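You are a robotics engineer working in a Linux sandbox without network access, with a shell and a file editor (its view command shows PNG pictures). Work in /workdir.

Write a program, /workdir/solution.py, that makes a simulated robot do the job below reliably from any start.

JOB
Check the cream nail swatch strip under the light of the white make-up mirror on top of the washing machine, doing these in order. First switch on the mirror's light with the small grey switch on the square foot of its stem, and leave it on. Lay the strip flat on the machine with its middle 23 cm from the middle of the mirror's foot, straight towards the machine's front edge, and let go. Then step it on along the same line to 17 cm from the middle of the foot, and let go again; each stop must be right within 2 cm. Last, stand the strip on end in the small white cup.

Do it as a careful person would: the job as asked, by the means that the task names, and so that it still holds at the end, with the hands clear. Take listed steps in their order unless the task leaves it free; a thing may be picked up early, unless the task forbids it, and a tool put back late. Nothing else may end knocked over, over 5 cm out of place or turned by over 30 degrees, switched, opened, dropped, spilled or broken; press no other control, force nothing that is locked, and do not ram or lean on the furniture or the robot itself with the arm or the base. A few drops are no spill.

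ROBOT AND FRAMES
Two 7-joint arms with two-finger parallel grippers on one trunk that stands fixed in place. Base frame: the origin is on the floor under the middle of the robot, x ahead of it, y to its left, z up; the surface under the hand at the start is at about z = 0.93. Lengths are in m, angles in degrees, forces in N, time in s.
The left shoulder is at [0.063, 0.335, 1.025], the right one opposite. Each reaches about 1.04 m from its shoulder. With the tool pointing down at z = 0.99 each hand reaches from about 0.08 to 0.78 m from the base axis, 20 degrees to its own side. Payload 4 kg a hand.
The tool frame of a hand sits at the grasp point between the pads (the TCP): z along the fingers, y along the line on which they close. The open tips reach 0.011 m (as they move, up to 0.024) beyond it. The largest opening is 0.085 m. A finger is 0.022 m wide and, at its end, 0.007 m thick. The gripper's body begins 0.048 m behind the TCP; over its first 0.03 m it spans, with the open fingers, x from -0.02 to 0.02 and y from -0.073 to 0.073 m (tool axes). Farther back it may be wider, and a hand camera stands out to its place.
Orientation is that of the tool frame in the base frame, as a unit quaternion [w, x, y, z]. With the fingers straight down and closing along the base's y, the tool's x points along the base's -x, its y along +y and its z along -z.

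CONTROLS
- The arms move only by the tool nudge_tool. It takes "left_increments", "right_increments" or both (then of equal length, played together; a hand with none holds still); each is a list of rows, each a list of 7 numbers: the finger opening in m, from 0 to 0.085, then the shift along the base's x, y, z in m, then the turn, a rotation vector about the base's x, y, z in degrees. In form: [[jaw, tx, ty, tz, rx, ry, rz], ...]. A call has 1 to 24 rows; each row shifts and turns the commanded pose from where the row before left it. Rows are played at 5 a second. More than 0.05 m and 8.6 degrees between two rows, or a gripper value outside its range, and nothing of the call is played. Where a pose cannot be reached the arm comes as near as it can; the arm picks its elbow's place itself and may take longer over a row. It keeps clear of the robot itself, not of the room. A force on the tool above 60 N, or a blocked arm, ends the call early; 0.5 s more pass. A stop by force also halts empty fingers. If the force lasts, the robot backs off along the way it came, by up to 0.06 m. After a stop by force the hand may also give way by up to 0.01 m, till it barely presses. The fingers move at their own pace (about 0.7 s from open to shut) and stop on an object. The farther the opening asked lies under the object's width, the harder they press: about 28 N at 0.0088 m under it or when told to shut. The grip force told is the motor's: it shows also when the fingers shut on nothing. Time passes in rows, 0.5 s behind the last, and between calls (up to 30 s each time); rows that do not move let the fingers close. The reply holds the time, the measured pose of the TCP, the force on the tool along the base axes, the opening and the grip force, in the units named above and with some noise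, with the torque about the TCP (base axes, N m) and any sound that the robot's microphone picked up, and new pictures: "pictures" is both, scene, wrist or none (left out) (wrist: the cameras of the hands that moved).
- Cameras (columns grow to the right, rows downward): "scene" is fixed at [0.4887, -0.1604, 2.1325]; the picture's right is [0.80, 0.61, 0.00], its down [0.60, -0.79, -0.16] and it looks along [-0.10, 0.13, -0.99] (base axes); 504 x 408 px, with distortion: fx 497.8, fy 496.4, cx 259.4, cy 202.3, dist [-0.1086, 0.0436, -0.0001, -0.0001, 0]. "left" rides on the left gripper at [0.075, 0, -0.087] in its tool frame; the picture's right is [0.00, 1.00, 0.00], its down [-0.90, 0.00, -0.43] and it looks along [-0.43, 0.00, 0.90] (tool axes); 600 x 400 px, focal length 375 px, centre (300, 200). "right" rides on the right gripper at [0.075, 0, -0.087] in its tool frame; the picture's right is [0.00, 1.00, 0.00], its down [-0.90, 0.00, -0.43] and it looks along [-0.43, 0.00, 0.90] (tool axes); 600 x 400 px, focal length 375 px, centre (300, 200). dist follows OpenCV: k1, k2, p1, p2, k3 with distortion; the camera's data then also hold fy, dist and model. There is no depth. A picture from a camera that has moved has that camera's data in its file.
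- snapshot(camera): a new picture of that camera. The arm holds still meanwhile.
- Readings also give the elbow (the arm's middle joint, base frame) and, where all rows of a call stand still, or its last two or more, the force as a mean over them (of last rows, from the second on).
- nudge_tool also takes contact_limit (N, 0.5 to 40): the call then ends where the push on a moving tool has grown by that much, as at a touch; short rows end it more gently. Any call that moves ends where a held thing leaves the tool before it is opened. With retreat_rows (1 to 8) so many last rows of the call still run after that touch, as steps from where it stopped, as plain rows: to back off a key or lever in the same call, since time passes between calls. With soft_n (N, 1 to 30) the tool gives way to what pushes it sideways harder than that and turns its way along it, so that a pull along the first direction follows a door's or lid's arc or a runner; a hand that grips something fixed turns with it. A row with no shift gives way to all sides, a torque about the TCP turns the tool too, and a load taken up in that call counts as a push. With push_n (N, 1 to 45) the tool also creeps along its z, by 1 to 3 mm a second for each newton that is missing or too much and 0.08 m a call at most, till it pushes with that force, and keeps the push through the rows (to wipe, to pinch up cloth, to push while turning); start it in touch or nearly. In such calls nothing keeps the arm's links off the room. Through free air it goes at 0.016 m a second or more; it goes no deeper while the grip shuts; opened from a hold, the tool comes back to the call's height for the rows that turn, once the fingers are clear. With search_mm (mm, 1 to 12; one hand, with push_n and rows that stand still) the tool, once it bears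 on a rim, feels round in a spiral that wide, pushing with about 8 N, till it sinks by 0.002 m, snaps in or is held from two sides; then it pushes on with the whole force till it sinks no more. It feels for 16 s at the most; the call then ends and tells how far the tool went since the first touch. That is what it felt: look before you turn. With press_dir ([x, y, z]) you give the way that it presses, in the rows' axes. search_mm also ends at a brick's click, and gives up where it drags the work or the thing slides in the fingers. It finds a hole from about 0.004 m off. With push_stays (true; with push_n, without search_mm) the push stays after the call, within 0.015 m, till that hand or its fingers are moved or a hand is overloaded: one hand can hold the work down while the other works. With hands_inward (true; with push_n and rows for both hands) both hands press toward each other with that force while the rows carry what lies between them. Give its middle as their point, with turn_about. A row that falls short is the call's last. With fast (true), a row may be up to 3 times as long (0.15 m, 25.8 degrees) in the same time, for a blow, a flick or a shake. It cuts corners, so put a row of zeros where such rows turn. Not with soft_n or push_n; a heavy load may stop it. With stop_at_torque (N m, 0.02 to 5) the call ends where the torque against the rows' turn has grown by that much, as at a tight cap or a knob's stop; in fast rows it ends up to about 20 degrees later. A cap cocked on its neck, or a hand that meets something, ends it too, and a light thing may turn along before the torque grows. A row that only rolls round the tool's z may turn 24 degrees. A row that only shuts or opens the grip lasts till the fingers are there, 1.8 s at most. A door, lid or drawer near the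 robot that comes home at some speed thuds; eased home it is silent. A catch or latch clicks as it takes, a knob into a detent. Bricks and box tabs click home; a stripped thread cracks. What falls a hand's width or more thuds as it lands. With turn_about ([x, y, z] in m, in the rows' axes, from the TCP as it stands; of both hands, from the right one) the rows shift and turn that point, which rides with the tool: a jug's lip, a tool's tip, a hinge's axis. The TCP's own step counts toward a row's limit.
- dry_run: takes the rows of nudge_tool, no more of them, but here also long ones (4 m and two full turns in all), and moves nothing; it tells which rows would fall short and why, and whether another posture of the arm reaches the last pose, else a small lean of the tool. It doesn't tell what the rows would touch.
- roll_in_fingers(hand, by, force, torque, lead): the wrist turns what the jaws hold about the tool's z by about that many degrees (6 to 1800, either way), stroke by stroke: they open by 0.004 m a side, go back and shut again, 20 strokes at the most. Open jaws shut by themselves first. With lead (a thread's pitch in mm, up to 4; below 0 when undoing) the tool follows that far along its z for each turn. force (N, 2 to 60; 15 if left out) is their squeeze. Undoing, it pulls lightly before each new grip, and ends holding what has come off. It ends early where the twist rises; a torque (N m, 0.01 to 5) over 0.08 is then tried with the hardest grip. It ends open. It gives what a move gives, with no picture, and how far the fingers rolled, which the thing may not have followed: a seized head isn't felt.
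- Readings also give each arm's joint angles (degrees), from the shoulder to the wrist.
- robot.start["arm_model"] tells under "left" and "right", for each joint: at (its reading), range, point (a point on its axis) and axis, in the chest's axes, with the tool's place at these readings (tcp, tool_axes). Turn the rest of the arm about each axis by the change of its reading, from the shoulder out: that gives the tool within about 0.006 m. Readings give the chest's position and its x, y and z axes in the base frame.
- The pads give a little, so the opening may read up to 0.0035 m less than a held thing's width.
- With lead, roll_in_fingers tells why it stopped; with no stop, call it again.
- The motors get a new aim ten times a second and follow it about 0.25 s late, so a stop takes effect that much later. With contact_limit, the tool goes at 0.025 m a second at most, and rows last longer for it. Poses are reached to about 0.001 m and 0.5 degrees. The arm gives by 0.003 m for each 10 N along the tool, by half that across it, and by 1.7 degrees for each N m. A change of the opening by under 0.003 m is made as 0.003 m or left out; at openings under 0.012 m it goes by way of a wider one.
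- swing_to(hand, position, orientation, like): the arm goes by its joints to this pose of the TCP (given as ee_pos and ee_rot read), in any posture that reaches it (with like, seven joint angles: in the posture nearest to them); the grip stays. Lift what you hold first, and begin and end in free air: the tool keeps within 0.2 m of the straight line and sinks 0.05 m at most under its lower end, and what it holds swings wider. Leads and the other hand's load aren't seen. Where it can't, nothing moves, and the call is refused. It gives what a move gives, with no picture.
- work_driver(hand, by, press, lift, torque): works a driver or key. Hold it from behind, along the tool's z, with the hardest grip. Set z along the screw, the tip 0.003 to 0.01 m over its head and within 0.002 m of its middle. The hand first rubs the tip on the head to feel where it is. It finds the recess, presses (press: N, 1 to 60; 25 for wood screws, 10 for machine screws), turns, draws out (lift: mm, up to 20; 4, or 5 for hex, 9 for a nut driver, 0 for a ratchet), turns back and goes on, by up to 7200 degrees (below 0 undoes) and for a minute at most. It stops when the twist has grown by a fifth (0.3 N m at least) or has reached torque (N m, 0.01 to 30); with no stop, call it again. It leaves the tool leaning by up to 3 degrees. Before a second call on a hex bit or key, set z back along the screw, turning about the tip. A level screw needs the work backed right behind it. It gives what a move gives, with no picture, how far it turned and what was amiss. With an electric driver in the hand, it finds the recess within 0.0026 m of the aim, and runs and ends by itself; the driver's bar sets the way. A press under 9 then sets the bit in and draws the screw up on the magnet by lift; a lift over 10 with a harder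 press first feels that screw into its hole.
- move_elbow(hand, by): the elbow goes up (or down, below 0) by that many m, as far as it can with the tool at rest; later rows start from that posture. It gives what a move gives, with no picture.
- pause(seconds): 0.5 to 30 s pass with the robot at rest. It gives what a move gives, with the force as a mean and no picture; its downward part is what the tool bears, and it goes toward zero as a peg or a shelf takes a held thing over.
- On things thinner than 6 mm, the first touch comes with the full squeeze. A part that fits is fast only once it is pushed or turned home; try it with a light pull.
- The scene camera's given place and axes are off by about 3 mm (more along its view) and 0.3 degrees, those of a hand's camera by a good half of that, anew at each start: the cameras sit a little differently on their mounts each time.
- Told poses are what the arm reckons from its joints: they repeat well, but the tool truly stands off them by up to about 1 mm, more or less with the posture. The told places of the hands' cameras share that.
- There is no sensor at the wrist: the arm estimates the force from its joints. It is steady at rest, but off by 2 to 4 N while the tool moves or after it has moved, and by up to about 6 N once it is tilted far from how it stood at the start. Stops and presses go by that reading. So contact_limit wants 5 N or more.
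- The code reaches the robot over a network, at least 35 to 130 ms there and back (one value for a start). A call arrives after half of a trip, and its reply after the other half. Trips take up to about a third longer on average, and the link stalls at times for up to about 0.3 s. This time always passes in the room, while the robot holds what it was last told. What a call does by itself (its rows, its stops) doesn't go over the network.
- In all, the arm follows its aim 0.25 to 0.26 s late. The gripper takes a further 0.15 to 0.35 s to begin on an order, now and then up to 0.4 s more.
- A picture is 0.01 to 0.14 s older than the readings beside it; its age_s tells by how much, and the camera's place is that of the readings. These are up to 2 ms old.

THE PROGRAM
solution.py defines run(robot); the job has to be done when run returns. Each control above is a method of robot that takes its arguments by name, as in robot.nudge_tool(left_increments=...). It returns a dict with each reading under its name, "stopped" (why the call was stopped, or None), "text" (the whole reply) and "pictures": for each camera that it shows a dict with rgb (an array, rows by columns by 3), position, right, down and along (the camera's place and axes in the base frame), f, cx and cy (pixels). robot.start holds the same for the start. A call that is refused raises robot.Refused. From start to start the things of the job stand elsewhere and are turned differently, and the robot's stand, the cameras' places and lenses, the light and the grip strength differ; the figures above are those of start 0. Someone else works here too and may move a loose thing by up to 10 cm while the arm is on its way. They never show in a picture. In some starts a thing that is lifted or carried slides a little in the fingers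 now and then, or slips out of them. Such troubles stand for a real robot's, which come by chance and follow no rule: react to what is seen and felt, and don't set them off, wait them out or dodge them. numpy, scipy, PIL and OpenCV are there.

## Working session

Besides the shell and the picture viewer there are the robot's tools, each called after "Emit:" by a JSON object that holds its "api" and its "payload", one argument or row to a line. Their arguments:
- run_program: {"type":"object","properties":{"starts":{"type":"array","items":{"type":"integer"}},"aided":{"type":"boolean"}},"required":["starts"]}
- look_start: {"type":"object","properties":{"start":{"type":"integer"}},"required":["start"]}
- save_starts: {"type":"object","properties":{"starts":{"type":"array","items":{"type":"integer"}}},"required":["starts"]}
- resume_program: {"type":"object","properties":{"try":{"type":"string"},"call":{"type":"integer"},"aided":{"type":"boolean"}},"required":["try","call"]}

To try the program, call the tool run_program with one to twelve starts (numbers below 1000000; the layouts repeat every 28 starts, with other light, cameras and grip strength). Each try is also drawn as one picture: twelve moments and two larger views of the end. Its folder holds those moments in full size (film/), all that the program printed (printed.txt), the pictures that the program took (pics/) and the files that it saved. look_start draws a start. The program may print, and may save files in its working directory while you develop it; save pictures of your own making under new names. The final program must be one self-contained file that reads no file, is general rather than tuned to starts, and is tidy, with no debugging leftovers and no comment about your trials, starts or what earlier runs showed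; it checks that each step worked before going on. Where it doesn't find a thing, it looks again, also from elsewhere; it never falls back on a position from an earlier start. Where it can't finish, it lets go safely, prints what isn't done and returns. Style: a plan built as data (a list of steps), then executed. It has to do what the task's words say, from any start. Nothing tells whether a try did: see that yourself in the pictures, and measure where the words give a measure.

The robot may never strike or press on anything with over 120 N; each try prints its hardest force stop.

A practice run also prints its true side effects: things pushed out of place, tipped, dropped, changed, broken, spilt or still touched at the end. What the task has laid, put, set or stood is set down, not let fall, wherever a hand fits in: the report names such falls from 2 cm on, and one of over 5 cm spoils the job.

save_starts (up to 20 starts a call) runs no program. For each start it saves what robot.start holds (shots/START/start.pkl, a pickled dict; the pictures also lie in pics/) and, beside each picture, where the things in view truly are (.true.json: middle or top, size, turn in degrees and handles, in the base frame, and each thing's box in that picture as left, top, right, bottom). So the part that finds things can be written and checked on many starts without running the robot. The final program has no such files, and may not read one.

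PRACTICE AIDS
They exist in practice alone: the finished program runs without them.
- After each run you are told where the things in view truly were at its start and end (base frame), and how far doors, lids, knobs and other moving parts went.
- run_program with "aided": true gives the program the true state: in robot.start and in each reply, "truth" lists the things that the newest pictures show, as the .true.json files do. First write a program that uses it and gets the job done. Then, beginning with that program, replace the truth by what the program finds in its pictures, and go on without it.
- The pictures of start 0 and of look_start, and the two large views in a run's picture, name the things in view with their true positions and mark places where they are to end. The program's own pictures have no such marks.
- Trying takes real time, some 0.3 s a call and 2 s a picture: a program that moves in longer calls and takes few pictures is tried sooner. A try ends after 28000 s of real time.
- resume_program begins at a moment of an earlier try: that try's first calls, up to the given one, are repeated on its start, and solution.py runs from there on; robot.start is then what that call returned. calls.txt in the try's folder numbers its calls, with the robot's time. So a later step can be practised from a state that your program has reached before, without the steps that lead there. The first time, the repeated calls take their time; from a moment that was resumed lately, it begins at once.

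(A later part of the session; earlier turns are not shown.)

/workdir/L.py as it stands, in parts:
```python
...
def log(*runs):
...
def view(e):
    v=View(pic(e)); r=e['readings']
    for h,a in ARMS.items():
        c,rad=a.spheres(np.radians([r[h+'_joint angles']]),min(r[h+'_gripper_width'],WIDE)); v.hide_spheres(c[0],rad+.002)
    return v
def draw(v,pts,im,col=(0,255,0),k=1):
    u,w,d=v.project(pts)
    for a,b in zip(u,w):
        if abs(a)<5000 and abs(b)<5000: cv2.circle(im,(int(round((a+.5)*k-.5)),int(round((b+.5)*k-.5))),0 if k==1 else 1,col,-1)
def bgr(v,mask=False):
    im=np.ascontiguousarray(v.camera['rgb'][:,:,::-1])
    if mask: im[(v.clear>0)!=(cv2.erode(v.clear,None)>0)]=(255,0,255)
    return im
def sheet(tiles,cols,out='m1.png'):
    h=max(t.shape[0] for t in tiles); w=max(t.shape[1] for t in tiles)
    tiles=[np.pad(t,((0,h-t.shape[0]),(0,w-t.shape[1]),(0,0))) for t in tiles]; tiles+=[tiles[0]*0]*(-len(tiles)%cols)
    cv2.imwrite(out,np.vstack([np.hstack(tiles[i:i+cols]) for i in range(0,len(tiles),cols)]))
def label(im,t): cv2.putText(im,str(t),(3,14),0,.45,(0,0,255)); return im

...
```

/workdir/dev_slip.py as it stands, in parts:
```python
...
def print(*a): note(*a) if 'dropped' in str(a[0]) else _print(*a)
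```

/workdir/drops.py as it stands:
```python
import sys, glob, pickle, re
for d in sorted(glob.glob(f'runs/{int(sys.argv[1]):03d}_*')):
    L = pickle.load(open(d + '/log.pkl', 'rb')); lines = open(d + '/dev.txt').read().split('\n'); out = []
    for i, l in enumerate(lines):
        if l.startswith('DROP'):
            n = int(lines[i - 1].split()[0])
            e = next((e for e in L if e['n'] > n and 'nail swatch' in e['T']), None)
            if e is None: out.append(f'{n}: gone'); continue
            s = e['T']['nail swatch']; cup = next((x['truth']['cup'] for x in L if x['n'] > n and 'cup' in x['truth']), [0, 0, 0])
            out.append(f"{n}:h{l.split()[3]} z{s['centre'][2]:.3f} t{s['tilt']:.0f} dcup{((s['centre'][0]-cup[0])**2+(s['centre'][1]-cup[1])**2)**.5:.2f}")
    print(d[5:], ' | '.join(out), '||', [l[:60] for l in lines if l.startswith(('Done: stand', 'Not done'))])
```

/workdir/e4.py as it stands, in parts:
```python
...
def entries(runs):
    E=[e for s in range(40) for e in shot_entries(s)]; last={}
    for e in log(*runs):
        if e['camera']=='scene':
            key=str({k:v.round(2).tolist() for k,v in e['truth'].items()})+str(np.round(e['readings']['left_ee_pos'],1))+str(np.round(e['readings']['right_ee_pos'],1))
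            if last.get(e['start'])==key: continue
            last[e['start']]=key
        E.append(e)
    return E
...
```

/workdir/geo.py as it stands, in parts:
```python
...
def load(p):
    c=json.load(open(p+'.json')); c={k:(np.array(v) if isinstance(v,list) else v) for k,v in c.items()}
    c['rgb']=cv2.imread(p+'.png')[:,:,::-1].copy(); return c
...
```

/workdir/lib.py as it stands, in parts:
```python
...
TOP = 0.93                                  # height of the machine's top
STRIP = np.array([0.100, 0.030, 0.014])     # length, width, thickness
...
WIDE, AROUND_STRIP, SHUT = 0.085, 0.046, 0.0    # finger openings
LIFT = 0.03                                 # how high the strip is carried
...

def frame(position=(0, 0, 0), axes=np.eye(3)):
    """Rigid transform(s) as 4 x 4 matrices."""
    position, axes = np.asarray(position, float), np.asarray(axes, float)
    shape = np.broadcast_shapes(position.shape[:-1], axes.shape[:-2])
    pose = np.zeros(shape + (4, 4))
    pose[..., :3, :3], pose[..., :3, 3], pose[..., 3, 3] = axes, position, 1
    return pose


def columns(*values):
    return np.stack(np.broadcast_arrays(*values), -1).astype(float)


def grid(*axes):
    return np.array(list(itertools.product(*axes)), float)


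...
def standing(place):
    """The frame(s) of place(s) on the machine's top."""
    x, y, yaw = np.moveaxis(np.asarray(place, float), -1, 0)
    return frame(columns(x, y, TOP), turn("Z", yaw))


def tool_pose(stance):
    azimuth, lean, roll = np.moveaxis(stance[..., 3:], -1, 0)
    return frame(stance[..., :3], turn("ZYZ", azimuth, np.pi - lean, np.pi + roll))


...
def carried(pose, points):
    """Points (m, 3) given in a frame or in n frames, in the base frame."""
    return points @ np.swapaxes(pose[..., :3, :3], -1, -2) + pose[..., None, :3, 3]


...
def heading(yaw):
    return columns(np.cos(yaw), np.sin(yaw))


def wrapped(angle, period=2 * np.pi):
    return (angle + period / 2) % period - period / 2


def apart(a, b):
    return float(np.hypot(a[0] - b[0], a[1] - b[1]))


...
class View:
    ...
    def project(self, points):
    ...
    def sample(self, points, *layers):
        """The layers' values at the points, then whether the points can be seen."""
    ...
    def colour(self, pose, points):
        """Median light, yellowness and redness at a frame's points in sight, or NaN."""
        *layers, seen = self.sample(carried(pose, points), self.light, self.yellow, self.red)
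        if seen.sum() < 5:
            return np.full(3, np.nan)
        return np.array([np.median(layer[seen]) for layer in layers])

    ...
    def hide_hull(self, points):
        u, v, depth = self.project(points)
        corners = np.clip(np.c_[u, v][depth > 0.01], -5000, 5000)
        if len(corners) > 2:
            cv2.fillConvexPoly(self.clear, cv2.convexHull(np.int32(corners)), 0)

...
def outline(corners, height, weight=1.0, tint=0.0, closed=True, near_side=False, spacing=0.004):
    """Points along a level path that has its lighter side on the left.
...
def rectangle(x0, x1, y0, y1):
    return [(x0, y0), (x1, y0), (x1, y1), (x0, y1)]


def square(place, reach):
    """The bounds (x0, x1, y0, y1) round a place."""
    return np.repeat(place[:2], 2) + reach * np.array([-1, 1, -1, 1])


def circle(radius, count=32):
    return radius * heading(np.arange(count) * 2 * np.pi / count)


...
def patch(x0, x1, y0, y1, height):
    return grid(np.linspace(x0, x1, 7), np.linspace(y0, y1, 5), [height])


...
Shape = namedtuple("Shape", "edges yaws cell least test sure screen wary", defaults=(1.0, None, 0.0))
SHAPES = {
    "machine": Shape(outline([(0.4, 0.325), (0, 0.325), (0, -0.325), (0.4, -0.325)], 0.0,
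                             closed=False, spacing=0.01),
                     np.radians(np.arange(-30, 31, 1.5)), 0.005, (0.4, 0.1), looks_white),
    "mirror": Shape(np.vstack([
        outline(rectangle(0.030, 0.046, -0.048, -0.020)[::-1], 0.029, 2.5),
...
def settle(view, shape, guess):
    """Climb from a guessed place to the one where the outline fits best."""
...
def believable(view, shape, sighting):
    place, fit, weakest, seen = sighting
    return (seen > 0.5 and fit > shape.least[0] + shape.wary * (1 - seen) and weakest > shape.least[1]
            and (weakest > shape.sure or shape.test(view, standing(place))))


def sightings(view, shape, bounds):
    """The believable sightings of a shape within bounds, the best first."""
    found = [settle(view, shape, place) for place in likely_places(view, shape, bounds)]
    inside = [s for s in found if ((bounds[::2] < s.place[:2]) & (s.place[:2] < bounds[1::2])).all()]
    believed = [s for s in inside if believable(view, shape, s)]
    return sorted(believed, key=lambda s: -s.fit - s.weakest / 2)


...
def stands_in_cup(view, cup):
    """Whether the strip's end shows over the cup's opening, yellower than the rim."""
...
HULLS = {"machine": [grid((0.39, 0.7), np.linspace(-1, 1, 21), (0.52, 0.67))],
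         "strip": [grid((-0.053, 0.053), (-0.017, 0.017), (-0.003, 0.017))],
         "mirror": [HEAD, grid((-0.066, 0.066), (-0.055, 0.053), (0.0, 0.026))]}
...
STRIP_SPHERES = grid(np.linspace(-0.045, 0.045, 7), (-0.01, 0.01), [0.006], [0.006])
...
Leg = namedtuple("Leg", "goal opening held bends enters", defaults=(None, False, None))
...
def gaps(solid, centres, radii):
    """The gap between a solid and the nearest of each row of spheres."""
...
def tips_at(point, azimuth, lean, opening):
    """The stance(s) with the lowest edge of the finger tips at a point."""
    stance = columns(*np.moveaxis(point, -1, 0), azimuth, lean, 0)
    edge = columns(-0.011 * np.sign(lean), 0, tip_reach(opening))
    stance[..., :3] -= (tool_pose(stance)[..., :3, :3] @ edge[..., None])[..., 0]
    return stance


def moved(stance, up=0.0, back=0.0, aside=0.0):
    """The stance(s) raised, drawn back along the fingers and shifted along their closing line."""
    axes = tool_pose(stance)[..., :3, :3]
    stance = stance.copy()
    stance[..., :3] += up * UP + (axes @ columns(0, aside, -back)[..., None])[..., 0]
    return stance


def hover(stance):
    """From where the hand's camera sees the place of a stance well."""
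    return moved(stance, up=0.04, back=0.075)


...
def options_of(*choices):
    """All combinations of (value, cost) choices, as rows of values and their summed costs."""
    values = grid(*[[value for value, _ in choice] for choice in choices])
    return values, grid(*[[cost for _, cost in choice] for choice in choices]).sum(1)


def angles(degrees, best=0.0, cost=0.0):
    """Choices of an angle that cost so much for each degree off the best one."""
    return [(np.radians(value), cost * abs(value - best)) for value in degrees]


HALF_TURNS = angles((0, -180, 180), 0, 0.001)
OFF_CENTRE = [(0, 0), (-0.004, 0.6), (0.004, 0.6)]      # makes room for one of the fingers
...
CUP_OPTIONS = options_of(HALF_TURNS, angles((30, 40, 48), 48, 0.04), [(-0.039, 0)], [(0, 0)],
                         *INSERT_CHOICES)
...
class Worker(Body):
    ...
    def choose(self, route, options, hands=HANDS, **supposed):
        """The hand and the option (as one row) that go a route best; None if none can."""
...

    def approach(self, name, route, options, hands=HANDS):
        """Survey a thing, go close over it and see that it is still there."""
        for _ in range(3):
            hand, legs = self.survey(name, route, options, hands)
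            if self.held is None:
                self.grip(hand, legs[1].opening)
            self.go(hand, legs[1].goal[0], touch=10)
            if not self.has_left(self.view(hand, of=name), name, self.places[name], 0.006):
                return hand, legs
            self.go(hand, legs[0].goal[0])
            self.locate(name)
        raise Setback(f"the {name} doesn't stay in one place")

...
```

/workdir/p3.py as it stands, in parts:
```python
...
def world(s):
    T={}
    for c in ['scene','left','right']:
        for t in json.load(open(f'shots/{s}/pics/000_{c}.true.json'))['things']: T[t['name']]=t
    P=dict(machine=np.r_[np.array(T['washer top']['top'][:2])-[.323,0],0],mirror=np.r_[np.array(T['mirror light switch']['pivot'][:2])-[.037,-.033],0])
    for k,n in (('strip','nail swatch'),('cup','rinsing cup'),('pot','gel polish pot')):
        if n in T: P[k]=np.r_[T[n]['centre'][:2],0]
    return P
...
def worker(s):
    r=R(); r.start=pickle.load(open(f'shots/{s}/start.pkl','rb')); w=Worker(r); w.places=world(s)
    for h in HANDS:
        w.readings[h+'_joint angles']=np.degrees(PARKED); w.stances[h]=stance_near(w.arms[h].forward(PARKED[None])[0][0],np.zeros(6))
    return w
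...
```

```bash
cd /workdir; python3 drops.py 15; python3 brief.py 15 21 | cut -c1-1500; python3 brief.py 15 10 | cut -c1-1200
```

```text
015_start1 78:h0.091 z0.937 t0 dcup0.12 | 95:h0.095 z0.937 t0 dcup0.10 | 112:h0.093 z0.945 t90 dcup0.06 || ['Not done: stand the strip on end in the cup']
015_start10 64:h0.089 z0.937 t0 dcup0.18 | 81:h0.09 z0.937 t178 dcup0.17 | 98:h0.1 z0.937 t0 dcup0.08 || ['Not done: stand the strip on end in the cup']
015_start12 64:h0.107 z0.937 t178 dcup0.08 | 80:h0.065 z0.937 t178 dcup0.13 | 97:h0.083 z0.937 t178 dcup0.14 | 114:h0.084 z0.937 t178 dcup0.15 | 131:h0.087 z0.937 t0 dcup0.19 || ['Done: stand the strip on end in the cup']
015_start21 138:h0.073 z0.937 t0 dcup0.11 | 175:h0.096 z0.945 t90 dcup0.10 || ['Done: stand the strip on end in the cup']
015_start3 63:h0.111 z0.937 t178 dcup0.18 | 80:h0.07 z0.937 t0 dcup0.10 | 97:h0.078 z0.945 t90 dcup0.07 || ['Not done: stand the strip on end in the cup']
015_start8 65:h0.101 z0.937 t178 dcup0.09 | 176:h0.065 z0.937 t0 dcup0.07 | 193:h0.101 z0.937 t178 dcup0.18 | 210:h0.097 z0.945 t90 dcup0.16 || ['Not done: stand the strip on end in the cup']
== runs/015_start21
3:Cright,1.0472,0.8727 5:mirror 0.0 e[1.9 1.3] lit False 9:low 0.0267 14:mirror 0.1 e[1.7 1.4] lit True DONE
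 15:Cleft,0.,0.,-0.02,0.,0. 19:strip 0.4 e[-0.5 -0.5] 22:LEFT('strip' 24:Cleft,0.,0.,-0.02,0.,0. 27:strip 0.0 e[-0.7 0.1] 30:LEFT('strip' 32:Cleft,0.,0.,-0.02,0.,0. 35:strip 0.0 e[-0.6 -0.3] 38:LEFT('strip' 40: FROM THE MIRROR'S FOOT: THE STRIP DOESN'T STAY IN ONE PLACE 43:Cleft,0.,0.,-0.02,0.,0. 46:strip 0.0 e[-0.6 -0.3] 49:LEFT('strip' 51:Cleft,0.,0.,-0.02,0.,0. 54:strip 0.0 e[-0.8 -0.3] 57:LEFT('strip' 59:Cleft,0.,0.,-0.02,0.,0. 62:strip 0.4 e[-0.7 -0.5] 65:LEFT('strip' 67: FROM THE MIRROR'S FOOT: THE STRIP DOESN'T STAY IN ONE PLACE 70:Cleft,0.,0.,0.,0.,-3.1416 73:strip 0.2 e[ 0.4 -0.2] 82:low 0.0058 87:strip -179.6 e[-0.7 0.1] DONE
 89:Cleft,-3.1416,0.,0.02,0.,-3.1416 91:strip -179.6 e[-2.9 -0.1] 104:strip -179.8 e[-2.7 -0.2] DONE
 106:CNone 106:Cright,0.,0.5236,-0.039,0.,2.0944,3.1416,0.06 106:Cright,0.,0.7854,0.02,0.,0. 112:strip -179.8 e[-0.9 0.5] 125:strip -149.8 e[-0.2 -0.5] 125:Cright,0.,0.5236,-0.039,0.,2.0944,3.1416,0.06 127:strip -149.6 e[ 1.5 -0.7] 134:Cright,2.0944,3.1416,0.06 138:K WHILE TRYING TO STAND THE STRIP ON END IN THE CUP: DROPPED 141:Cright,0.,0.6981,-0.039,0.,1.7453,3.1416,-0.06 141:Cright,0.,0.6981,-0.039,0.,1.7453,3.1416,-0.06 144:strip -146.4 e[ 1. -0.2] 144:CNone 144:ND THE STRIP ON END IN THE CUP: THERE IS NO WAY TO THE STRIP 147:CNone 147:Cright,0.,0.6981,-0.039,0.,1.7453,3.1416,-0.06 147:Cright,0.,0.2618,0.02,0.,0. 149:strip -146.8 e[1.5 0.6] 162:strip -116.2 e[0.8 0.6] 162:Cright,0.,0.6981,-0.039,0.,1.7453,3.1416,-0.06 164:strip -116.8 e[ 0.3 -0.4] 171:Cright,1.7453,3.1416,0.06 175:K WHILE TRYING TO STAND THE STRIP ON END IN THE CUP: DROPPED 194:incup False 212:RYING TO STAND THE STRIP ON END IN THE CUP: NOT FOUND: STRIP 230:incup False 248:RYING TO STAND THE STRIP ON END IN THE CUP: NOT FOUND: STRIP 266:incup False 284:RYING TO STAND THE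 STRIP ON END IN THE CUP: NOT FOUND: STRIP 302:incup False 320:RYING TO STAND THE STRIP ON END IN THE CUP: NOT FOUND: STRIP 336:incup True DONE
== runs/015_start10
3:Cright,1.0472,1.0472 5:mirror -0.7 e[3.6 2.3] lit False 9:low 0.0258 14:mirror -0.2 e[3.4 2.6] lit True DONE
 15:Cleft,0.,0.5236,0.,0.,0. 19:strip -0.2 e[-1.7 -0.5] 32:strip 0.4 e[-1.3 -0.6] DONE
 34:Cleft,0.,0.7854,0.,0.,0. 36:strip 0.6 e[-2.4 -0.7] 49:strip 0.0 e[-2. -1.1] DONE
 51:Cleft,0.,0.8378,-0.039,0.,-0.6981,-3.1416,-0.06 51:Cleft,0.,0.8378,-0.039,0.,-0.6981,-3.1416,-0.06 53:strip -0.2 e[-1.8 -1. ] 60:Cleft,-0.6981,-3.1416,-0.06 64:K WHILE TRYING TO STAND THE STRIP ON END IN THE CUP: DROPPED 67:Cleft,0.,0.8378,-0.039,0.,-1.0472,-3.1416,-0.06 67:Cleft,0.,0.8378,-0.039,0.,-1.0472,-3.1416,-0.06 70:strip 21.5 e[-2.4 -1.2] 77:Cleft,-0.6981,-3.1416,-0.06 81:K WHILE TRYING TO STAND THE STRIP ON END IN THE CUP: DROPPED 84:Cleft,0.,0.8378,-0.039,0.,-0.6981,-3.1416,-0.06 84:Cleft,0.,0.8378,-0.039,0.,-0.6981,-3.1416,-0.06 87:strip -159.4 e[-1.2 -1.7] 94:Cleft,0.3491,3.1416,-0.06 98:K WHILE TRYING TO STAND THE STRIP ON END IN THE CUP: DROPPED 102:CNone 102:CNone 102:CNone 102:Cleft,0.,0.8378,-0.039,0.,0.,3.1416,-0.06 102:CNone 102:ND THE STRIP ON END IN THE CUP: THERE IS NO WAY TO THE STRIP 103:CNone 103:CNone 103:CNone 103:Cleft,0.,0.8378,-0.039,0.,-1.0472,-3.1416,-0.06 103:CNone 103:ND THE STRIP ON END IN THE CUP: THERE IS NO WAY TO THE STRIP 104:CNone 104:CNone 104:CNone 104:Cleft,0.,0.8378,-0.039,0.,0.3491,3.1416,-0.06 104:CNone 104:ND THE STRIP ON END IN THE CUP: THERE IS NO WAY TO THE STRIP 105:CNone 105:CNone 105:CNone 105:Cleft,0.,0.8378,-0.039,0.,0.,3
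```

```bash
cd /workdir; export OMP_NUM_THREADS=1; cat > e17.py <<'E'
from L import *
np.set_printoptions(precision=3,suppress=True,linewidth=220)
L={e['id']:e for e in log(15)}
tiles=[]
e=L['15/21:22']; v=view(e); sh=SHAPES['strip']
for pts in HULLS['mirror']: v.hide_hull(carried(standing(e['places']['mirror']),pts))
print(e['truth']['strip'], e['places']['strip']); t=settle(v,sh,e['places']['strip']); print(t, believable(v,sh,t))
im=bgr(v,True)
for s in sightings(v,sh,square(e['places']['strip'],.13)): print(' ',s); draw(v,carried(standing(s.place),sh.edges[:,:3]),im,(0,0,255))
draw(v,carried(standing(t.place),sh.edges[:,:3]),im); tiles.append(label(im,e['id']))
e=L['15/21:336']; v=view(e); print(e['camera'], settle(v,SHAPES['cup'],e['places']['cup'])); tiles.append(label(bgr(v,True),e['id']))
for s in ('1','3','8','21'):
    es=[e for e in L.values() if e['start']==s and e['camera']=='scene']; e=es[-1]; v=view(e)
    u,w,_=v.project(np.array([e['truth']['strip']])); u,w=int(u[0]),int(w[0])
    im=cv2.resize(bgr(v)[max(w-50,0):w+50,max(u-75,0):u+75],None,fx=4,fy=4,interpolation=cv2.INTER_CUBIC); tiles.append(label(im,e['id']))
sheet(tiles,3)
E
python3 e17.py
```

```text
[0.464 0.032 0.937] [0.464 0.032 0.006]
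Sighting(place=array([0.464, 0.032, 0.002]), fit=np.float64(0.5075069361123434), weakest=np.float64(-0.17231241280104528), seen=np.float64(1.0)) False
  Sighting(place=array([ 0.5  ,  0.032, -3.142]), fit=np.float64(0.5029655182247379), weakest=np.float64(0.37544187200799944), seen=np.float64(0.6255841121495328))
  Sighting(place=array([0.464, 0.032, 0.   ]), fit=np.float64(0.5007267683338961), weakest=np.float64(-0.10743783035579761), seen=np.float64(1.0))
left Sighting(place=array([0.332, 0.152, 0.   ]), fit=np.float64(0.887088653164832), weakest=np.float64(0.833307302795879), seen=np.float64(0.9375))
```

View /workdir/m1.png

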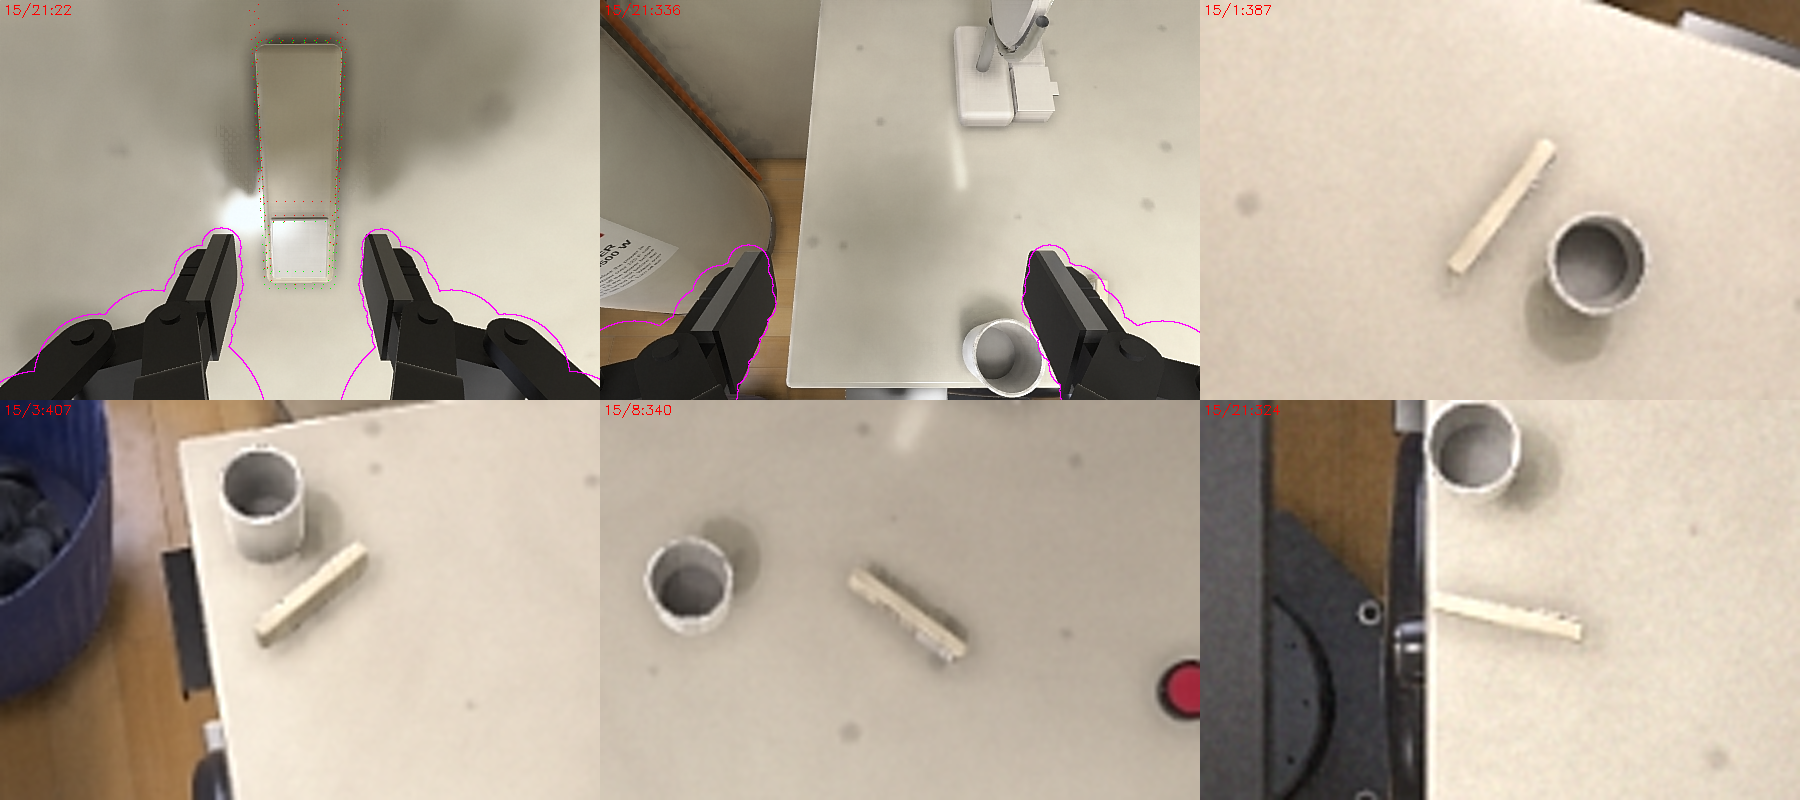

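```bash
cd /workdir; cat p3.py; ls; python3 - <<'E'
import pickle,glob,numpy as np
for d in sorted(glob.glob('/workdir/runs/015_*')):
    L = pickle.load(open(d + '/log.pkl', 'rb')); lines = open(d + '/dev.txt').read().split('\n')
    for i, l in enumerate(lines):
        if l.startswith('DROP'):
            n = int(lines[i - 1].split()[0])
            e = next((e for e in L if e['n'] > n and 'nail swatch' in e['T']), None); b=[x for x in L if x['n']<n-5 and 'nail swatch' in x['T']][-1]
            s,t=e['T']['nail swatch'],b['T']['nail swatch']
            print(np.round(np.array(s['centre'][:2])-t['centre'][:2],3), round((s['yaw']-t['yaw']+90)%180-90), end='; ')
E
```

```text
import sys,pickle,time,json
from lib import *
from multiprocessing import Pool
np.set_printoptions(precision=2,suppress=True,linewidth=200)
def world(s):
    T={}
    for c in ['scene','left','right']:
        for t in json.load(open(f'shots/{s}/pics/000_{c}.true.json'))['things']: T[t['name']]=t
    P=dict(machine=np.r_[np.array(T['washer top']['top'][:2])-[.323,0],0],mirror=np.r_[np.array(T['mirror light switch']['pivot'][:2])-[.037,-.033],0])
    for k,n in (('strip','nail swatch'),('cup','rinsing cup'),('pot','gel polish pot')):
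        if n in T: P[k]=np.r_[T[n]['centre'][:2],0]
    return P
class R: pass
def worker(s):
    r=R(); r.start=pickle.load(open(f'shots/{s}/start.pkl','rb')); w=Worker(r); w.places=world(s)
    for h in HANDS:
        w.readings[h+'_joint angles']=np.degrees(PARKED); w.stances[h]=stance_near(w.arms[h].forward(PARKED[None])[0][0],np.zeros(6))
    return w
def cost(w,route,opts,**k):
    c=w.choose(route,opts,**k)
    if c is None: return None
    return f"{c[0][0]} {w.costs(c[0],route({**w.places,**k},c[1]),np.zeros(1))[0]:.2f} {c[1][0]}"
def job(s):
    w=worker(s); m=w.places['mirror']; t=time.time(); line=f'{s:2d}'
    for n,route,o,k in(('press',press_route,PRESS_OPTIONS,{}),('lay',lay_route,LAY_OPTIONS,dict(stop=m-[.23,0,0])),('step',lay_route,LAY_OPTIONS,dict(strip=m-[.23,0,0],stop=m-[.17,0,0])),('cup',cup_route,CUP_OPTIONS,dict(strip=m-[.17,0,0]))):
        line+=f' | {n} {cost(w,route,o,**k)}'
    return line+f' {time.time()-t:.0f}s'
if __name__=='__main__':
    with Pool(2) as p:
        for l in p.imap(job,[int(x) for x in sys.argv[1:]] or range(28)): print(' '.join(l.split()),flush=True)
L.py
brief.py
c1.png
c2.png
cand_cup.pkl
cand_mirror.pkl
cand_strip.pkl
crop.py
dev.py
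dev_look.py
dev_slip.py
dev_truth.py
drops.py
e1.py
e10.py
e11.py
e12.py
e13.py
e14.pkl
e14.py
e15.py
e16.py
e17.py
e2.py
e3.py
e4.py
e5.py
e6.py
e7.py
e8.py
e9.py
geo.py
hd.py
incup.pkl
kin.py
lib.py
m.py
m1.png
m2.png
mk.sh
mont.py
o1.txt
o2.txt
p1.py
p2.py
p3.py
pics
r_cup.png
r_mirror.png
r_strip.png
runs
shots
solution.py
src
src_v1
start0
stops.py
t1.py
t2.py
t3.py
t4.py
t5.py
t6.py
tab.py
tab2.py
tr.py
v1.py
v2.py
v3.py
[-0.043  0.04 ] 10; [-0.02   0.019] -4; [-0.035  0.035] -21; [0.027 0.056] 21; [0.001 0.009] 0; [0.031 0.085] 79; [0.01  0.076] -82; [ 0.001 -0.059] 2; [-0.002 -0.004] -8; [ 0.004 -0.015] -16; [ 0.022 -0.029] -20; [-0.062 -0.012] 3; [-0.078 -0.051] -80; [-0.105  0.241] -81; [-0.076  0.021] -31; [-0.076 -0.041] -40; [-0.05   0.072] -9; [-0.038 -0.005] -11; [ 0.008 -0.119] 57; [0.003 0.025] -3; 
```

```bash
cd /workdir; export OMP_NUM_THREADS=1; cat > p4.py <<'E'
from p3 import *
def landings(s, n):
    w = worker(s); rng = np.random.default_rng(s); P = w.places; out = []
    solids = [x for name, x in w.solids('left') if name in ('mirror', 'cup', 'pot')]
    while len(out) < n:
        pl = P['mirror'] - [.17, .004, 0] + rng.normal(size=3) * [.055, .055, .8]
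        c = carried(standing(pl), STRIP_SPHERES[:, :3])
        if c[:, 0].min() > P['machine'][0] and abs(c[:, 1] - P['machine'][1]).max() < .32 and min(gaps(x, np.float32(c[None]), STRIP_SPHERES[:, 3])[0] for x in solids) > .001: out.append(pl)
    return out
def skew_route(places, options):
    azimuth, lean, along, skew = options.T; place = places['strip']
    azimuth = azimuth + wrapped(place[2], np.pi); spot = place[:2] + along[:, None] * heading(azimuth); azimuth = azimuth + skew
    take = tips_at(columns(*spot.T, TOP + 0.0015), azimuth, lean, STRIP[1])
    held = np.linalg.inv(tool_pose(take)) @ standing(columns(*(spot - along[:, None] * heading(azimuth)).T, azimuth))
    return [Leg(hover(take), WIDE, bends=True), Leg(moved(take, LIFT), .07), Leg(take, .07), Leg(moved(take, .001), STRIP[1], held), Leg(moved(take, LIFT), STRIP[1], held)]
AL = [(0, 0), (-0.02, 0.2), (0.02, 0.2), (-0.035, 0.8), (0.035, 0.8)]
PICK = options_of(HALF_TURNS, angles((-15, 0, 15, 30, 45), 22, 0.003), AL, OFF_CENTRE)
SKEW = options_of(HALF_TURNS, angles((-15, 0, 15, 30, 45), 22, 0.003), AL, angles((-40, -20, 20, 40), 0, .01))
def job(s):
    out = []
    for pl in landings(s, 10):
        w = worker(s); w.places['strip'] = pl
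        k = 'cup' if w.choose(cup_route, CUP_OPTIONS) else 'pick' if w.choose(pick_route, PICK) else 'skew' if w.choose(skew_route, SKEW) else 'NONE'
        out.append((s, pl, k))
    return out
if __name__ == '__main__':
    with Pool(2) as p: R = sum(p.map(job, range(28), 1), [])
    pickle.dump(R, open('p4.pkl', 'wb'))
    import collections; print(collections.Counter(r[2] for r in R))
    for s, pl, k in R:
        if k in ('skew', 'NONE'): P = world(s); print(s, k, pl, 'cup', (P['cup'] - pl)[:2], 'mirror', (P['mirror'] - pl)[:2])
E
time python3 p4.py
```

```text
Still running in the background as job /tmp/bash_jobs.1000/7c406561d678 (pid 5923).
```

```bash
cd /workdir; export OMP_NUM_THREADS=1; cat > e18.py <<'E'
from L import *
np.set_printoptions(precision=3,suppress=True,linewidth=220)
def side_colour(view, pose):
    face = view.colour(pose, patch(-0.04, 0.04, -0.002, 0.002, STRIP[1]))
    beside = grid(np.linspace(-0.04, 0.04, 7), (-0.045, -0.038, 0.038, 0.045), [0])
    return face - view.colour(pose, beside)
SIDE = Shape(np.vstack([outline(rectangle(-0.049, 0.049, -0.007, 0.007), 0.028, tint=3),
        outline(rectangle(-0.049, 0.049, -0.007, 0.007), 0.0, 0.5, tint=3, near_side=True)]),
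        np.radians(np.arange(-90, 90, 5)), 0.002, (0.3, -1), lambda v, p: True)
if __name__ == '__main__':
  seen=set()
  for e in log(15):
    s=e['T'].get('nail swatch')
    if not s or abs(s['centre'][2]-.945)>.002 or s['tilt']!=90: continue
    key=(e['start'],e['camera'],tuple(np.round(e['picture']['position'],2)))
    if key in seen: continue
    seen.add(key); v=view(e)
    for nm in ('machine','mirror'):
        for pts in HULLS[nm]: v.hide_hull(carried(standing(e['places'][nm]),pts))
    b=np.repeat(e['places']['machine'][:2], 2) + (0.0, 0.63, -0.38, 0.315)
    S=sightings(v,SIDE,b); t=np.r_[s['centre'][:2],np.radians(s['yaw']-90)]
    f=lambda x: '-' if x is None else f"{x.fit:.2f} {x.weakest:.2f} {x.seen:.2f} {side_colour(v,standing(x.place))}"
    g=next((x for x in S if apart(x.place,t)<.02),None); bad=[x for x in S if apart(x.place,t)>=.02]
    print(e['id'],e['camera'][0],'T',f(g),'' if g is None else (np.round((g.place[:2]-t[:2])*1000),round(np.degrees(wrapped(g.place[2]-t[2],np.pi)))),'| F',*[f(x) for x in bad[:1]])
E
python3 e18.py
```

```text
15/1:112 s T 0.77 0.60 0.77 [0.153 0.033 0.007] (array([ 1., -2.]), -2) | F 0.46 0.07 1.00 [ 0.157 -0.004 -0.002]
15/1:119 r T -  | F 0.47 0.14 1.00 [-0.049 -0.     0.004]
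15/1:121 r T -  | F 0.48 0.13 1.00 [ 0.057 -0.012 -0.001]
15/1:123 r T 0.56 0.46 1.00 [0.06  0.041 0.008] (array([-2.,  3.]), -4) | F 0.51 0.10 1.00 [-0.015  0.     0.001]
15/1:127 l T 0.57 0.49 1.00 [0.038 0.056 0.019] (array([-1.,  0.]), -4) | F 0.39 -0.04 0.94 [ 0.062 -0.004 -0.005]
15/1:129 l T 0.50 0.37 1.00 [0.036 0.052 0.013] (array([-0.,  1.]), -4) | F 0.36 -0.01 0.99 [-0.002 -0.001 -0.003]
15/1:131 l T -  | F 0.41 0.02 1.00 [-0.01  -0.003 -0.005]
15/1:139 r T -  | F 0.48 0.09 0.99 [ 0.08  -0.015  0.001]
15/21:175 s T -  | F 0.65 0.08 1.00 [ 0.675 -0.231 -0.118]
15/21:182 r T 0.54 0.50 1.00 [ 0.05   0.018 -0.001] (array([-1.,  1.]), 4) | F 0.46 0.08 1.00 [-0.041  0.002  0.004]
15/21:184 r T -  | F 0.51 0.04 1.00 [ 0.053 -0.009 -0.002]
15/21:186 r T 0.58 0.55 0.97 [0.088 0.026 0.002] (array([0., 1.]), 3) | F 0.55 0.16 0.89 [-0.398  0.03   0.014]
15/21:190 l T 0.44 0.23 0.84 [0.048 0.039 0.009] (array([-1.,  1.]), 4) | F 0.40 0.13 1.00 [ 0.431  0.006 -0.006]
15/21:192 l T -  | F 0.54 0.28 0.68 [-0.189  0.012 -0.   ]
15/21:194 l T -  | F 0.35 0.09 1.00 [ 0.016  0.003 -0.001]
15/21:256 r T -  | F 0.51 0.06 1.00 [ 0.053 -0.008 -0.001]
15/3:97 s T -  | F 0.51 0.23 1.00 [0.047 0.005 0.001]
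15/3:103 r T -  | F 0.46 0.07 1.00 [ 0.049 -0.04  -0.036]
15/3:105 r T -  | F 0.44 0.13 1.00 [-0.028  0.006  0.005]
15/3:107 r T 0.62 0.04 1.00 [0.059 0.027 0.002] (array([-1.,  2.]), 4) | F 0.47 0.13 1.00 [-0.03   0.004  0.006]
15/3:111 l T 0.53 0.44 1.00 [0.017 0.061 0.021] (array([ 1., -3.]), 4) | F 0.45 0.07 1.00 [ 0.278 -0.115 -0.074]
15/3:113 l T 0.46 0.25 1.00 [0.051 0.046 0.012] (array([ 1., -2.]), 4) | F 0.50 -0.02 1.00 [ 0.519  0.035 -0.01 ]
15/3:115 l T 0.45 0.29 1.00 [0.075 0.045 0.008] (array([ 1., -4.]), 4) | F 0.32 0.22 1.00 [0.051 0.001 0.001]
15/3:177 r T -  | F 0.46 0.12 1.00 [-0.007  0.004  0.006]
15/8:210 s T 0.75 0.71 0.60 [-0.003  0.043  0.014] (array([-5., -6.]), 1) | F 0.53 0.15 0.79 [ 0.011 -0.011 -0.005]
15/8:216 r T -  | F 0.56 0.34 0.88 [-0.701  0.512  0.244]
15/8:218 r T 0.53 0.44 1.00 [0.019 0.05  0.014] (array([-0., -0.]), -4) | F 0.52 0.02 1.00 [-0.03   0.004 -0.   ]
15/8:220 r T 0.46 0.36 1.00 [0.011 0.048 0.011] (array([-1., -1.]), -5) | F 0.51 0.02 1.00 [ 0.015 -0.002 -0.002]
15/8:224 l T -  | F 0.47 0.12 1.00 [ 0.142 -0.021 -0.014]
15/8:226 l T 0.55 0.46 1.00 [0.04  0.049 0.012] (array([ 3., -5.]), -4) | F 0.40 0.00 0.79 [ 0.026 -0.008 -0.004]
15/8:228 l T 0.49 0.38 1.00 [0.028 0.046 0.014] (array([ 2., -3.]), -3) | F 0.39 0.14 0.83 [ 0.003 -0.    -0.   ]
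15/8:308 r T 0.52 0.44 1.00 [0.009 0.052 0.013] (array([-1., -0.]), -4) | F 0.53 -0.01 1.00 [-0.032  0.006  0.001]
```

```bash
cd /workdir; export OMP_NUM_THREADS=1; cat /tmp/bash_jobs.1000/7c406561d678/stdout | cut -c1-120; cat > e19.py <<'E'
from L import *
L={e['id']:e for e in log(15)}; tiles=[]
for i in '1:123 1:127 1:129 21:182 21:186 3:107 3:111 8:218 8:226 3:97 21:175 8:210'.split():
    e=L['15/'+i]; s=e['T']['nail swatch']; v=view(e); t=np.r_[s['centre'][:2],np.radians(s['yaw']-90)]
    res=.0003; xs=np.arange(-.075,.075,res); ys=np.arange(-.035,.035,res)[::-1]
    P=carried(standing(t),columns(xs[None,:],ys[:,None],.03).reshape(-1,3)).reshape(len(ys),len(xs),3)
    im=np.dstack(v.sample(P,*[np.float32(v.camera['rgb'][...,k]) for k in (2,1,0)])[:3]); m=np.median(im); im=np.uint8(np.clip((im-m)*2.2+140,0,255))
    for x in (-.05,.05):
        for y in (-.007,.007): cv2.circle(im,(int((x+.075)/res),int((.035-y)/res)),2,(0,0,255),-1)
    tiles.append(label(im,i+e['camera']))
sheet(tiles,3)
E
python3 e19.py
```

```text
Counter({'cup': 270, 'pick': 8, 'skew': 2})
15 skew [ 0.65 -0.05  1.33] cup [0.   0.23] mirror [ 0.09 -0.03]
25 skew [ 0.74 -0.07  1.78] cup [-0.08  0.23] mirror [0.11 0.03]
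```

View /workdir/m1.png

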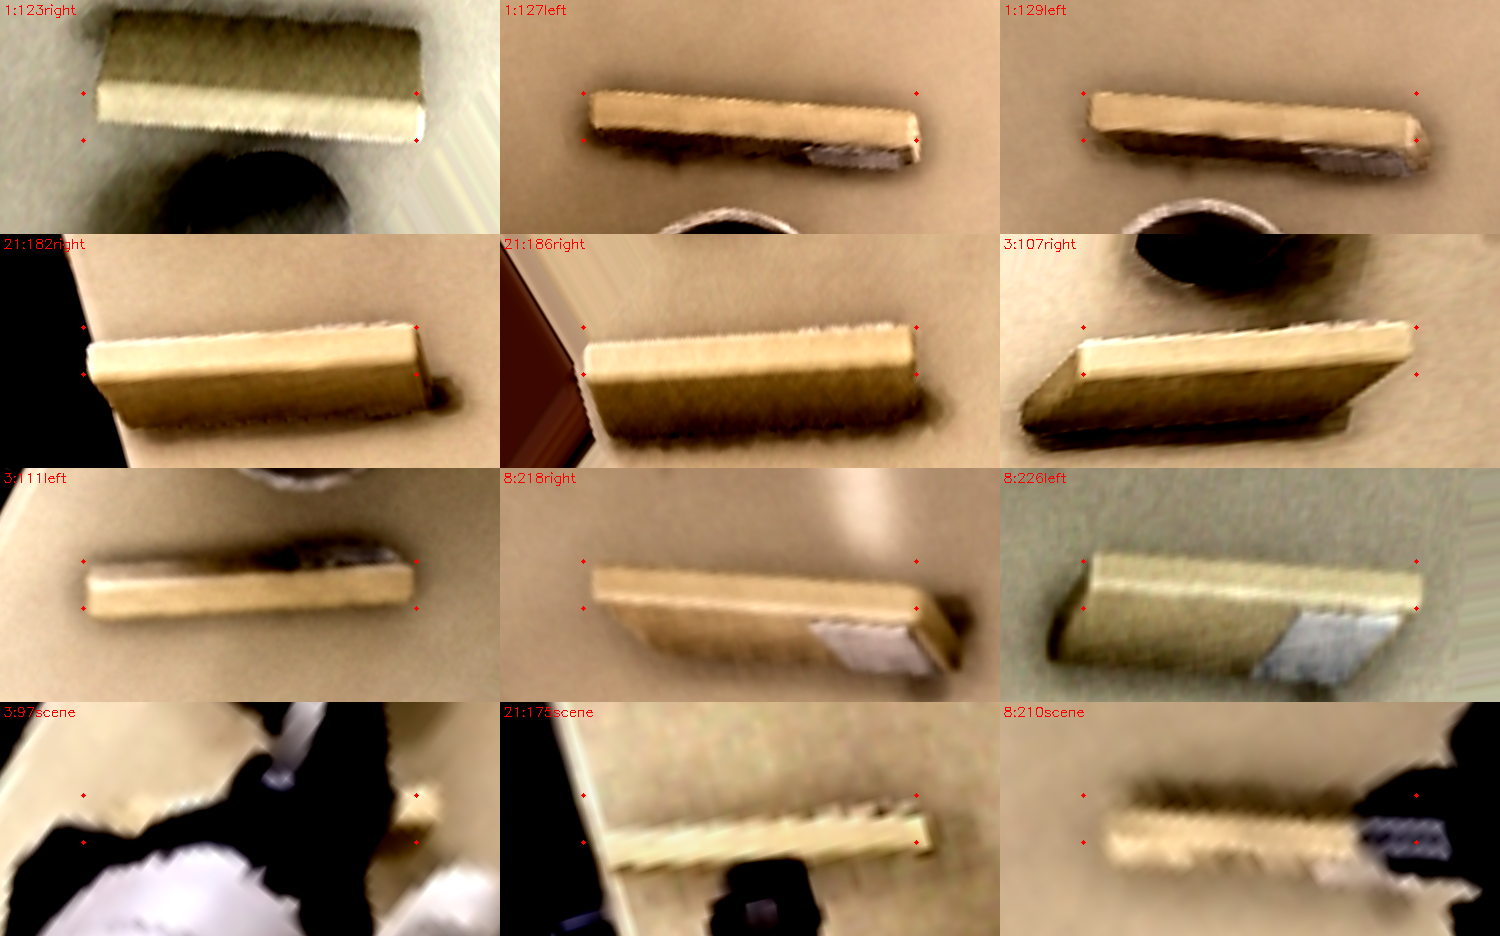

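```bash
cd /workdir; export OMP_NUM_THREADS=1; cat > e20.py <<'E'
from L import *
from multiprocessing import Pool
import e18
np.set_printoptions(precision=3,suppress=True,linewidth=220)
SIDE = Shape(outline(rectangle(-0.0485, 0.0485, -0.006, 0.006), 0.0295, tint=3), np.radians(np.arange(-90, 90, 5)), 0.002, (0.45, -1), lambda v, p: True)
def work(e):
    s=e['T'].get('nail swatch'); v=view(e)
    if 'machine' not in e['places'] or e['held'] is not None: return []
    for nm in ('machine','mirror'):
        if nm in e['places']:
            for pts in HULLS[nm]: v.hide_hull(carried(standing(e['places'][nm]),pts))
    b=np.repeat(e['places']['machine'][:2], 2) + (0.0, 0.63, -0.38, 0.315)
    side = bool(s) and abs(s['centre'][2]-.945)<.002 and s['tilt']==90
    kind='scene' if e['camera']=='scene' else 'close' if ('inspect' in e['stack'] or 'approach' in e['stack']) else 'lookout'
    out=[(e['id'],kind,'has',side)]
    for x in sightings(v,SIDE,b):
        near = bool(s) and apart(x.place,s['centre'])<.02
        out.append((e['id'],kind,'T' if side and near else 'flat' if near else 'F',x,e18.side_colour(v,standing(x.place))))
    return out
if __name__ == '__main__':
    E=[]; seen=set()
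    for e in log(12,14,15):
        key=(e['run'],e['start'],e['camera'],tuple(np.round(e['picture']['position'],2)),tuple(np.round(e['readings']['left_ee_pos'],1)),tuple(np.round(e['readings']['right_ee_pos'],1)),tuple(np.round(e['truth'].get('strip',[0]),2)))
        if key not in seen: seen.add(key); E.append(e)
    print(len(E))
    with Pool(2) as p: R=sum(p.map(work,E,8),[])
    pickle.dump(R,open('e20.pkl','wb'))
    f=lambda r:f"{r[0]} {r[1]} {r[2]} {r[3].fit:.2f} {r[3].weakest:.2f} {r[3].seen:.2f} {r[4]}"
    print('T'); [print(' ',f(r)) for r in R if r[2]=='T']
    print('F'); [print(' ',f(r)) for r in R if r[2] in('F','flat') and r[3].fit>.55 and r[3].weakest>.25]
E
time python3 e20.py; python3 - <<'E'
from L import *
import lib
e={e['id']:e for e in log(15)}['15/21:336']; v=view(e)
_s=lib.sightings
def s(*a): r=_s(*a); print(r); return r
lib.sightings=s; print(stands_in_cup(v,e['places']['cup']))
E
```

```text
408
T
  15/1:116 scene T 0.77 0.62 1.00 [0.07  0.033 0.003]
  15/1:123 lookout T 0.76 0.68 1.00 [0.074 0.047 0.008]
  15/1:127 lookout T 0.81 0.72 1.00 [0.028 0.055 0.02 ]
  15/1:129 lookout T 0.80 0.67 1.00 [0.036 0.052 0.015]
  15/1:132 scene T 0.78 0.68 1.00 [0.081 0.035 0.009]
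  15/21:179 scene T 0.67 0.63 1.00 [ 0.043  0.011 -0.02 ]
  15/21:182 lookout T 0.72 0.68 1.00 [ 0.053  0.024 -0.001]
  15/21:186 lookout T 0.71 0.69 1.00 [0.092 0.027 0.003]
  15/21:190 lookout T 0.80 0.79 0.82 [0.045 0.039 0.009]
  15/21:190 lookout T 0.69 -0.36 0.87 [0.05  0.043 0.008]
  15/21:195 scene T 0.70 0.68 1.00 [ 0.044  0.017 -0.015]
  15/3:100 scene T 0.75 0.64 1.00 [ 0.057  0.023 -0.004]
  15/3:107 lookout T 0.74 0.48 1.00 [0.066 0.039 0.004]
  15/3:111 lookout T 0.75 0.70 1.00 [0.017 0.061 0.022]
  15/3:113 lookout T 0.72 0.64 1.00 [0.051 0.045 0.012]
  15/3:115 lookout T 0.75 0.65 1.00 [0.075 0.045 0.008]
  15/3:116 scene T 0.77 0.63 1.00 [ 0.099  0.022 -0.004]
  15/8:213 scene T 0.79 0.73 1.00 [0.046 0.041 0.013]
  15/8:218 lookout T 0.68 0.62 1.00 [0.033 0.05  0.013]
  15/8:220 lookout T 0.65 0.59 1.00 [0.026 0.048 0.012]
  15/8:226 lookout T 0.71 0.64 1.00 [0.062 0.05  0.014]
  15/8:228 lookout T 0.64 0.55 1.00 [0.049 0.048 0.012]
  15/8:229 scene T 0.79 0.73 1.00 [0.049 0.039 0.014]
  15/8:308 lookout T 0.68 0.61 1.00 [0.023 0.053 0.013]
F
  12/76:48 close F 0.75 0.64 0.67 [-0.369  0.431  0.216]
  12/79:15 scene F 0.60 0.32 0.83 [ 0.004 -0.005  0.001]
  12/79:33 scene F 0.56 0.31 1.00 [ 0.019 -0.005 -0.003]
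  14/120:23 close F 0.66 0.67 0.56 [-0.57   0.457  0.213]
  14/120:31 close F 0.70 0.68 0.56 [-0.566  0.459  0.214]
  14/133:5 close F 0.63 0.75 0.54 [ 0.119 -0.036 -0.004]
  15/1:15 scene F 0.66 0.46 0.82 [-0.109  0.007  0.007]
  15/10:15 scene F 0.57 0.27 1.00 [ 0.231 -0.019 -0.009]
  15/12:33 scene F 0.64 0.29 1.00 [ 0.004  0.005 -0.005]
  15/21:15 scene F 0.65 0.26 1.00 [ 0.592 -0.258 -0.121]
  15/21:88 scene F 0.75 0.62 0.74 [ 0.955 -0.456 -0.24 ]
  15/21:179 scene F 0.66 0.28 1.00 [ 0.758 -0.178 -0.115]
  15/21:192 lookout F 0.68 0.65 0.52 [ 0.166  0.03  -0.002]
  15/21:195 scene F 0.57 0.25 1.00 [ 0.69  -0.06  -0.033]
  15/3:15 scene F 0.62 0.35 1.00 [ 0.117 -0.014 -0.008]
  15/3:15 scene F 0.59 0.30 1.00 [ 0.163 -0.007 -0.003]
  15/3:17 close F 0.71 0.36 0.52 [-0.454  0.421  0.183]
  15/3:17 close F 0.61 0.49 0.52 [-0.445  0.429  0.19 ]
  15/3:17 close F 0.60 0.25 0.52 [-0.356  0.415  0.179]
  15/8:18 close F 0.64 0.70 0.54 [-0.382  0.429  0.198]
  15/8:109 close F 0.61 0.42 0.56 [-0.033 -0.004  0.001]
  15/8:216 lookout F 0.62 0.29 0.87 [-0.686  0.496  0.237]
[Sighting(place=array([ 0.32821852,  0.13191852, -0.3       ]), fit=np.float64(0.7605140510263424), weakest=np.float64(0.8884348941052396), seen=np.float64(0.5000000000000001))]
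True
real	0m54.967s
user	1m45.787s
sys	0m0.584s
```

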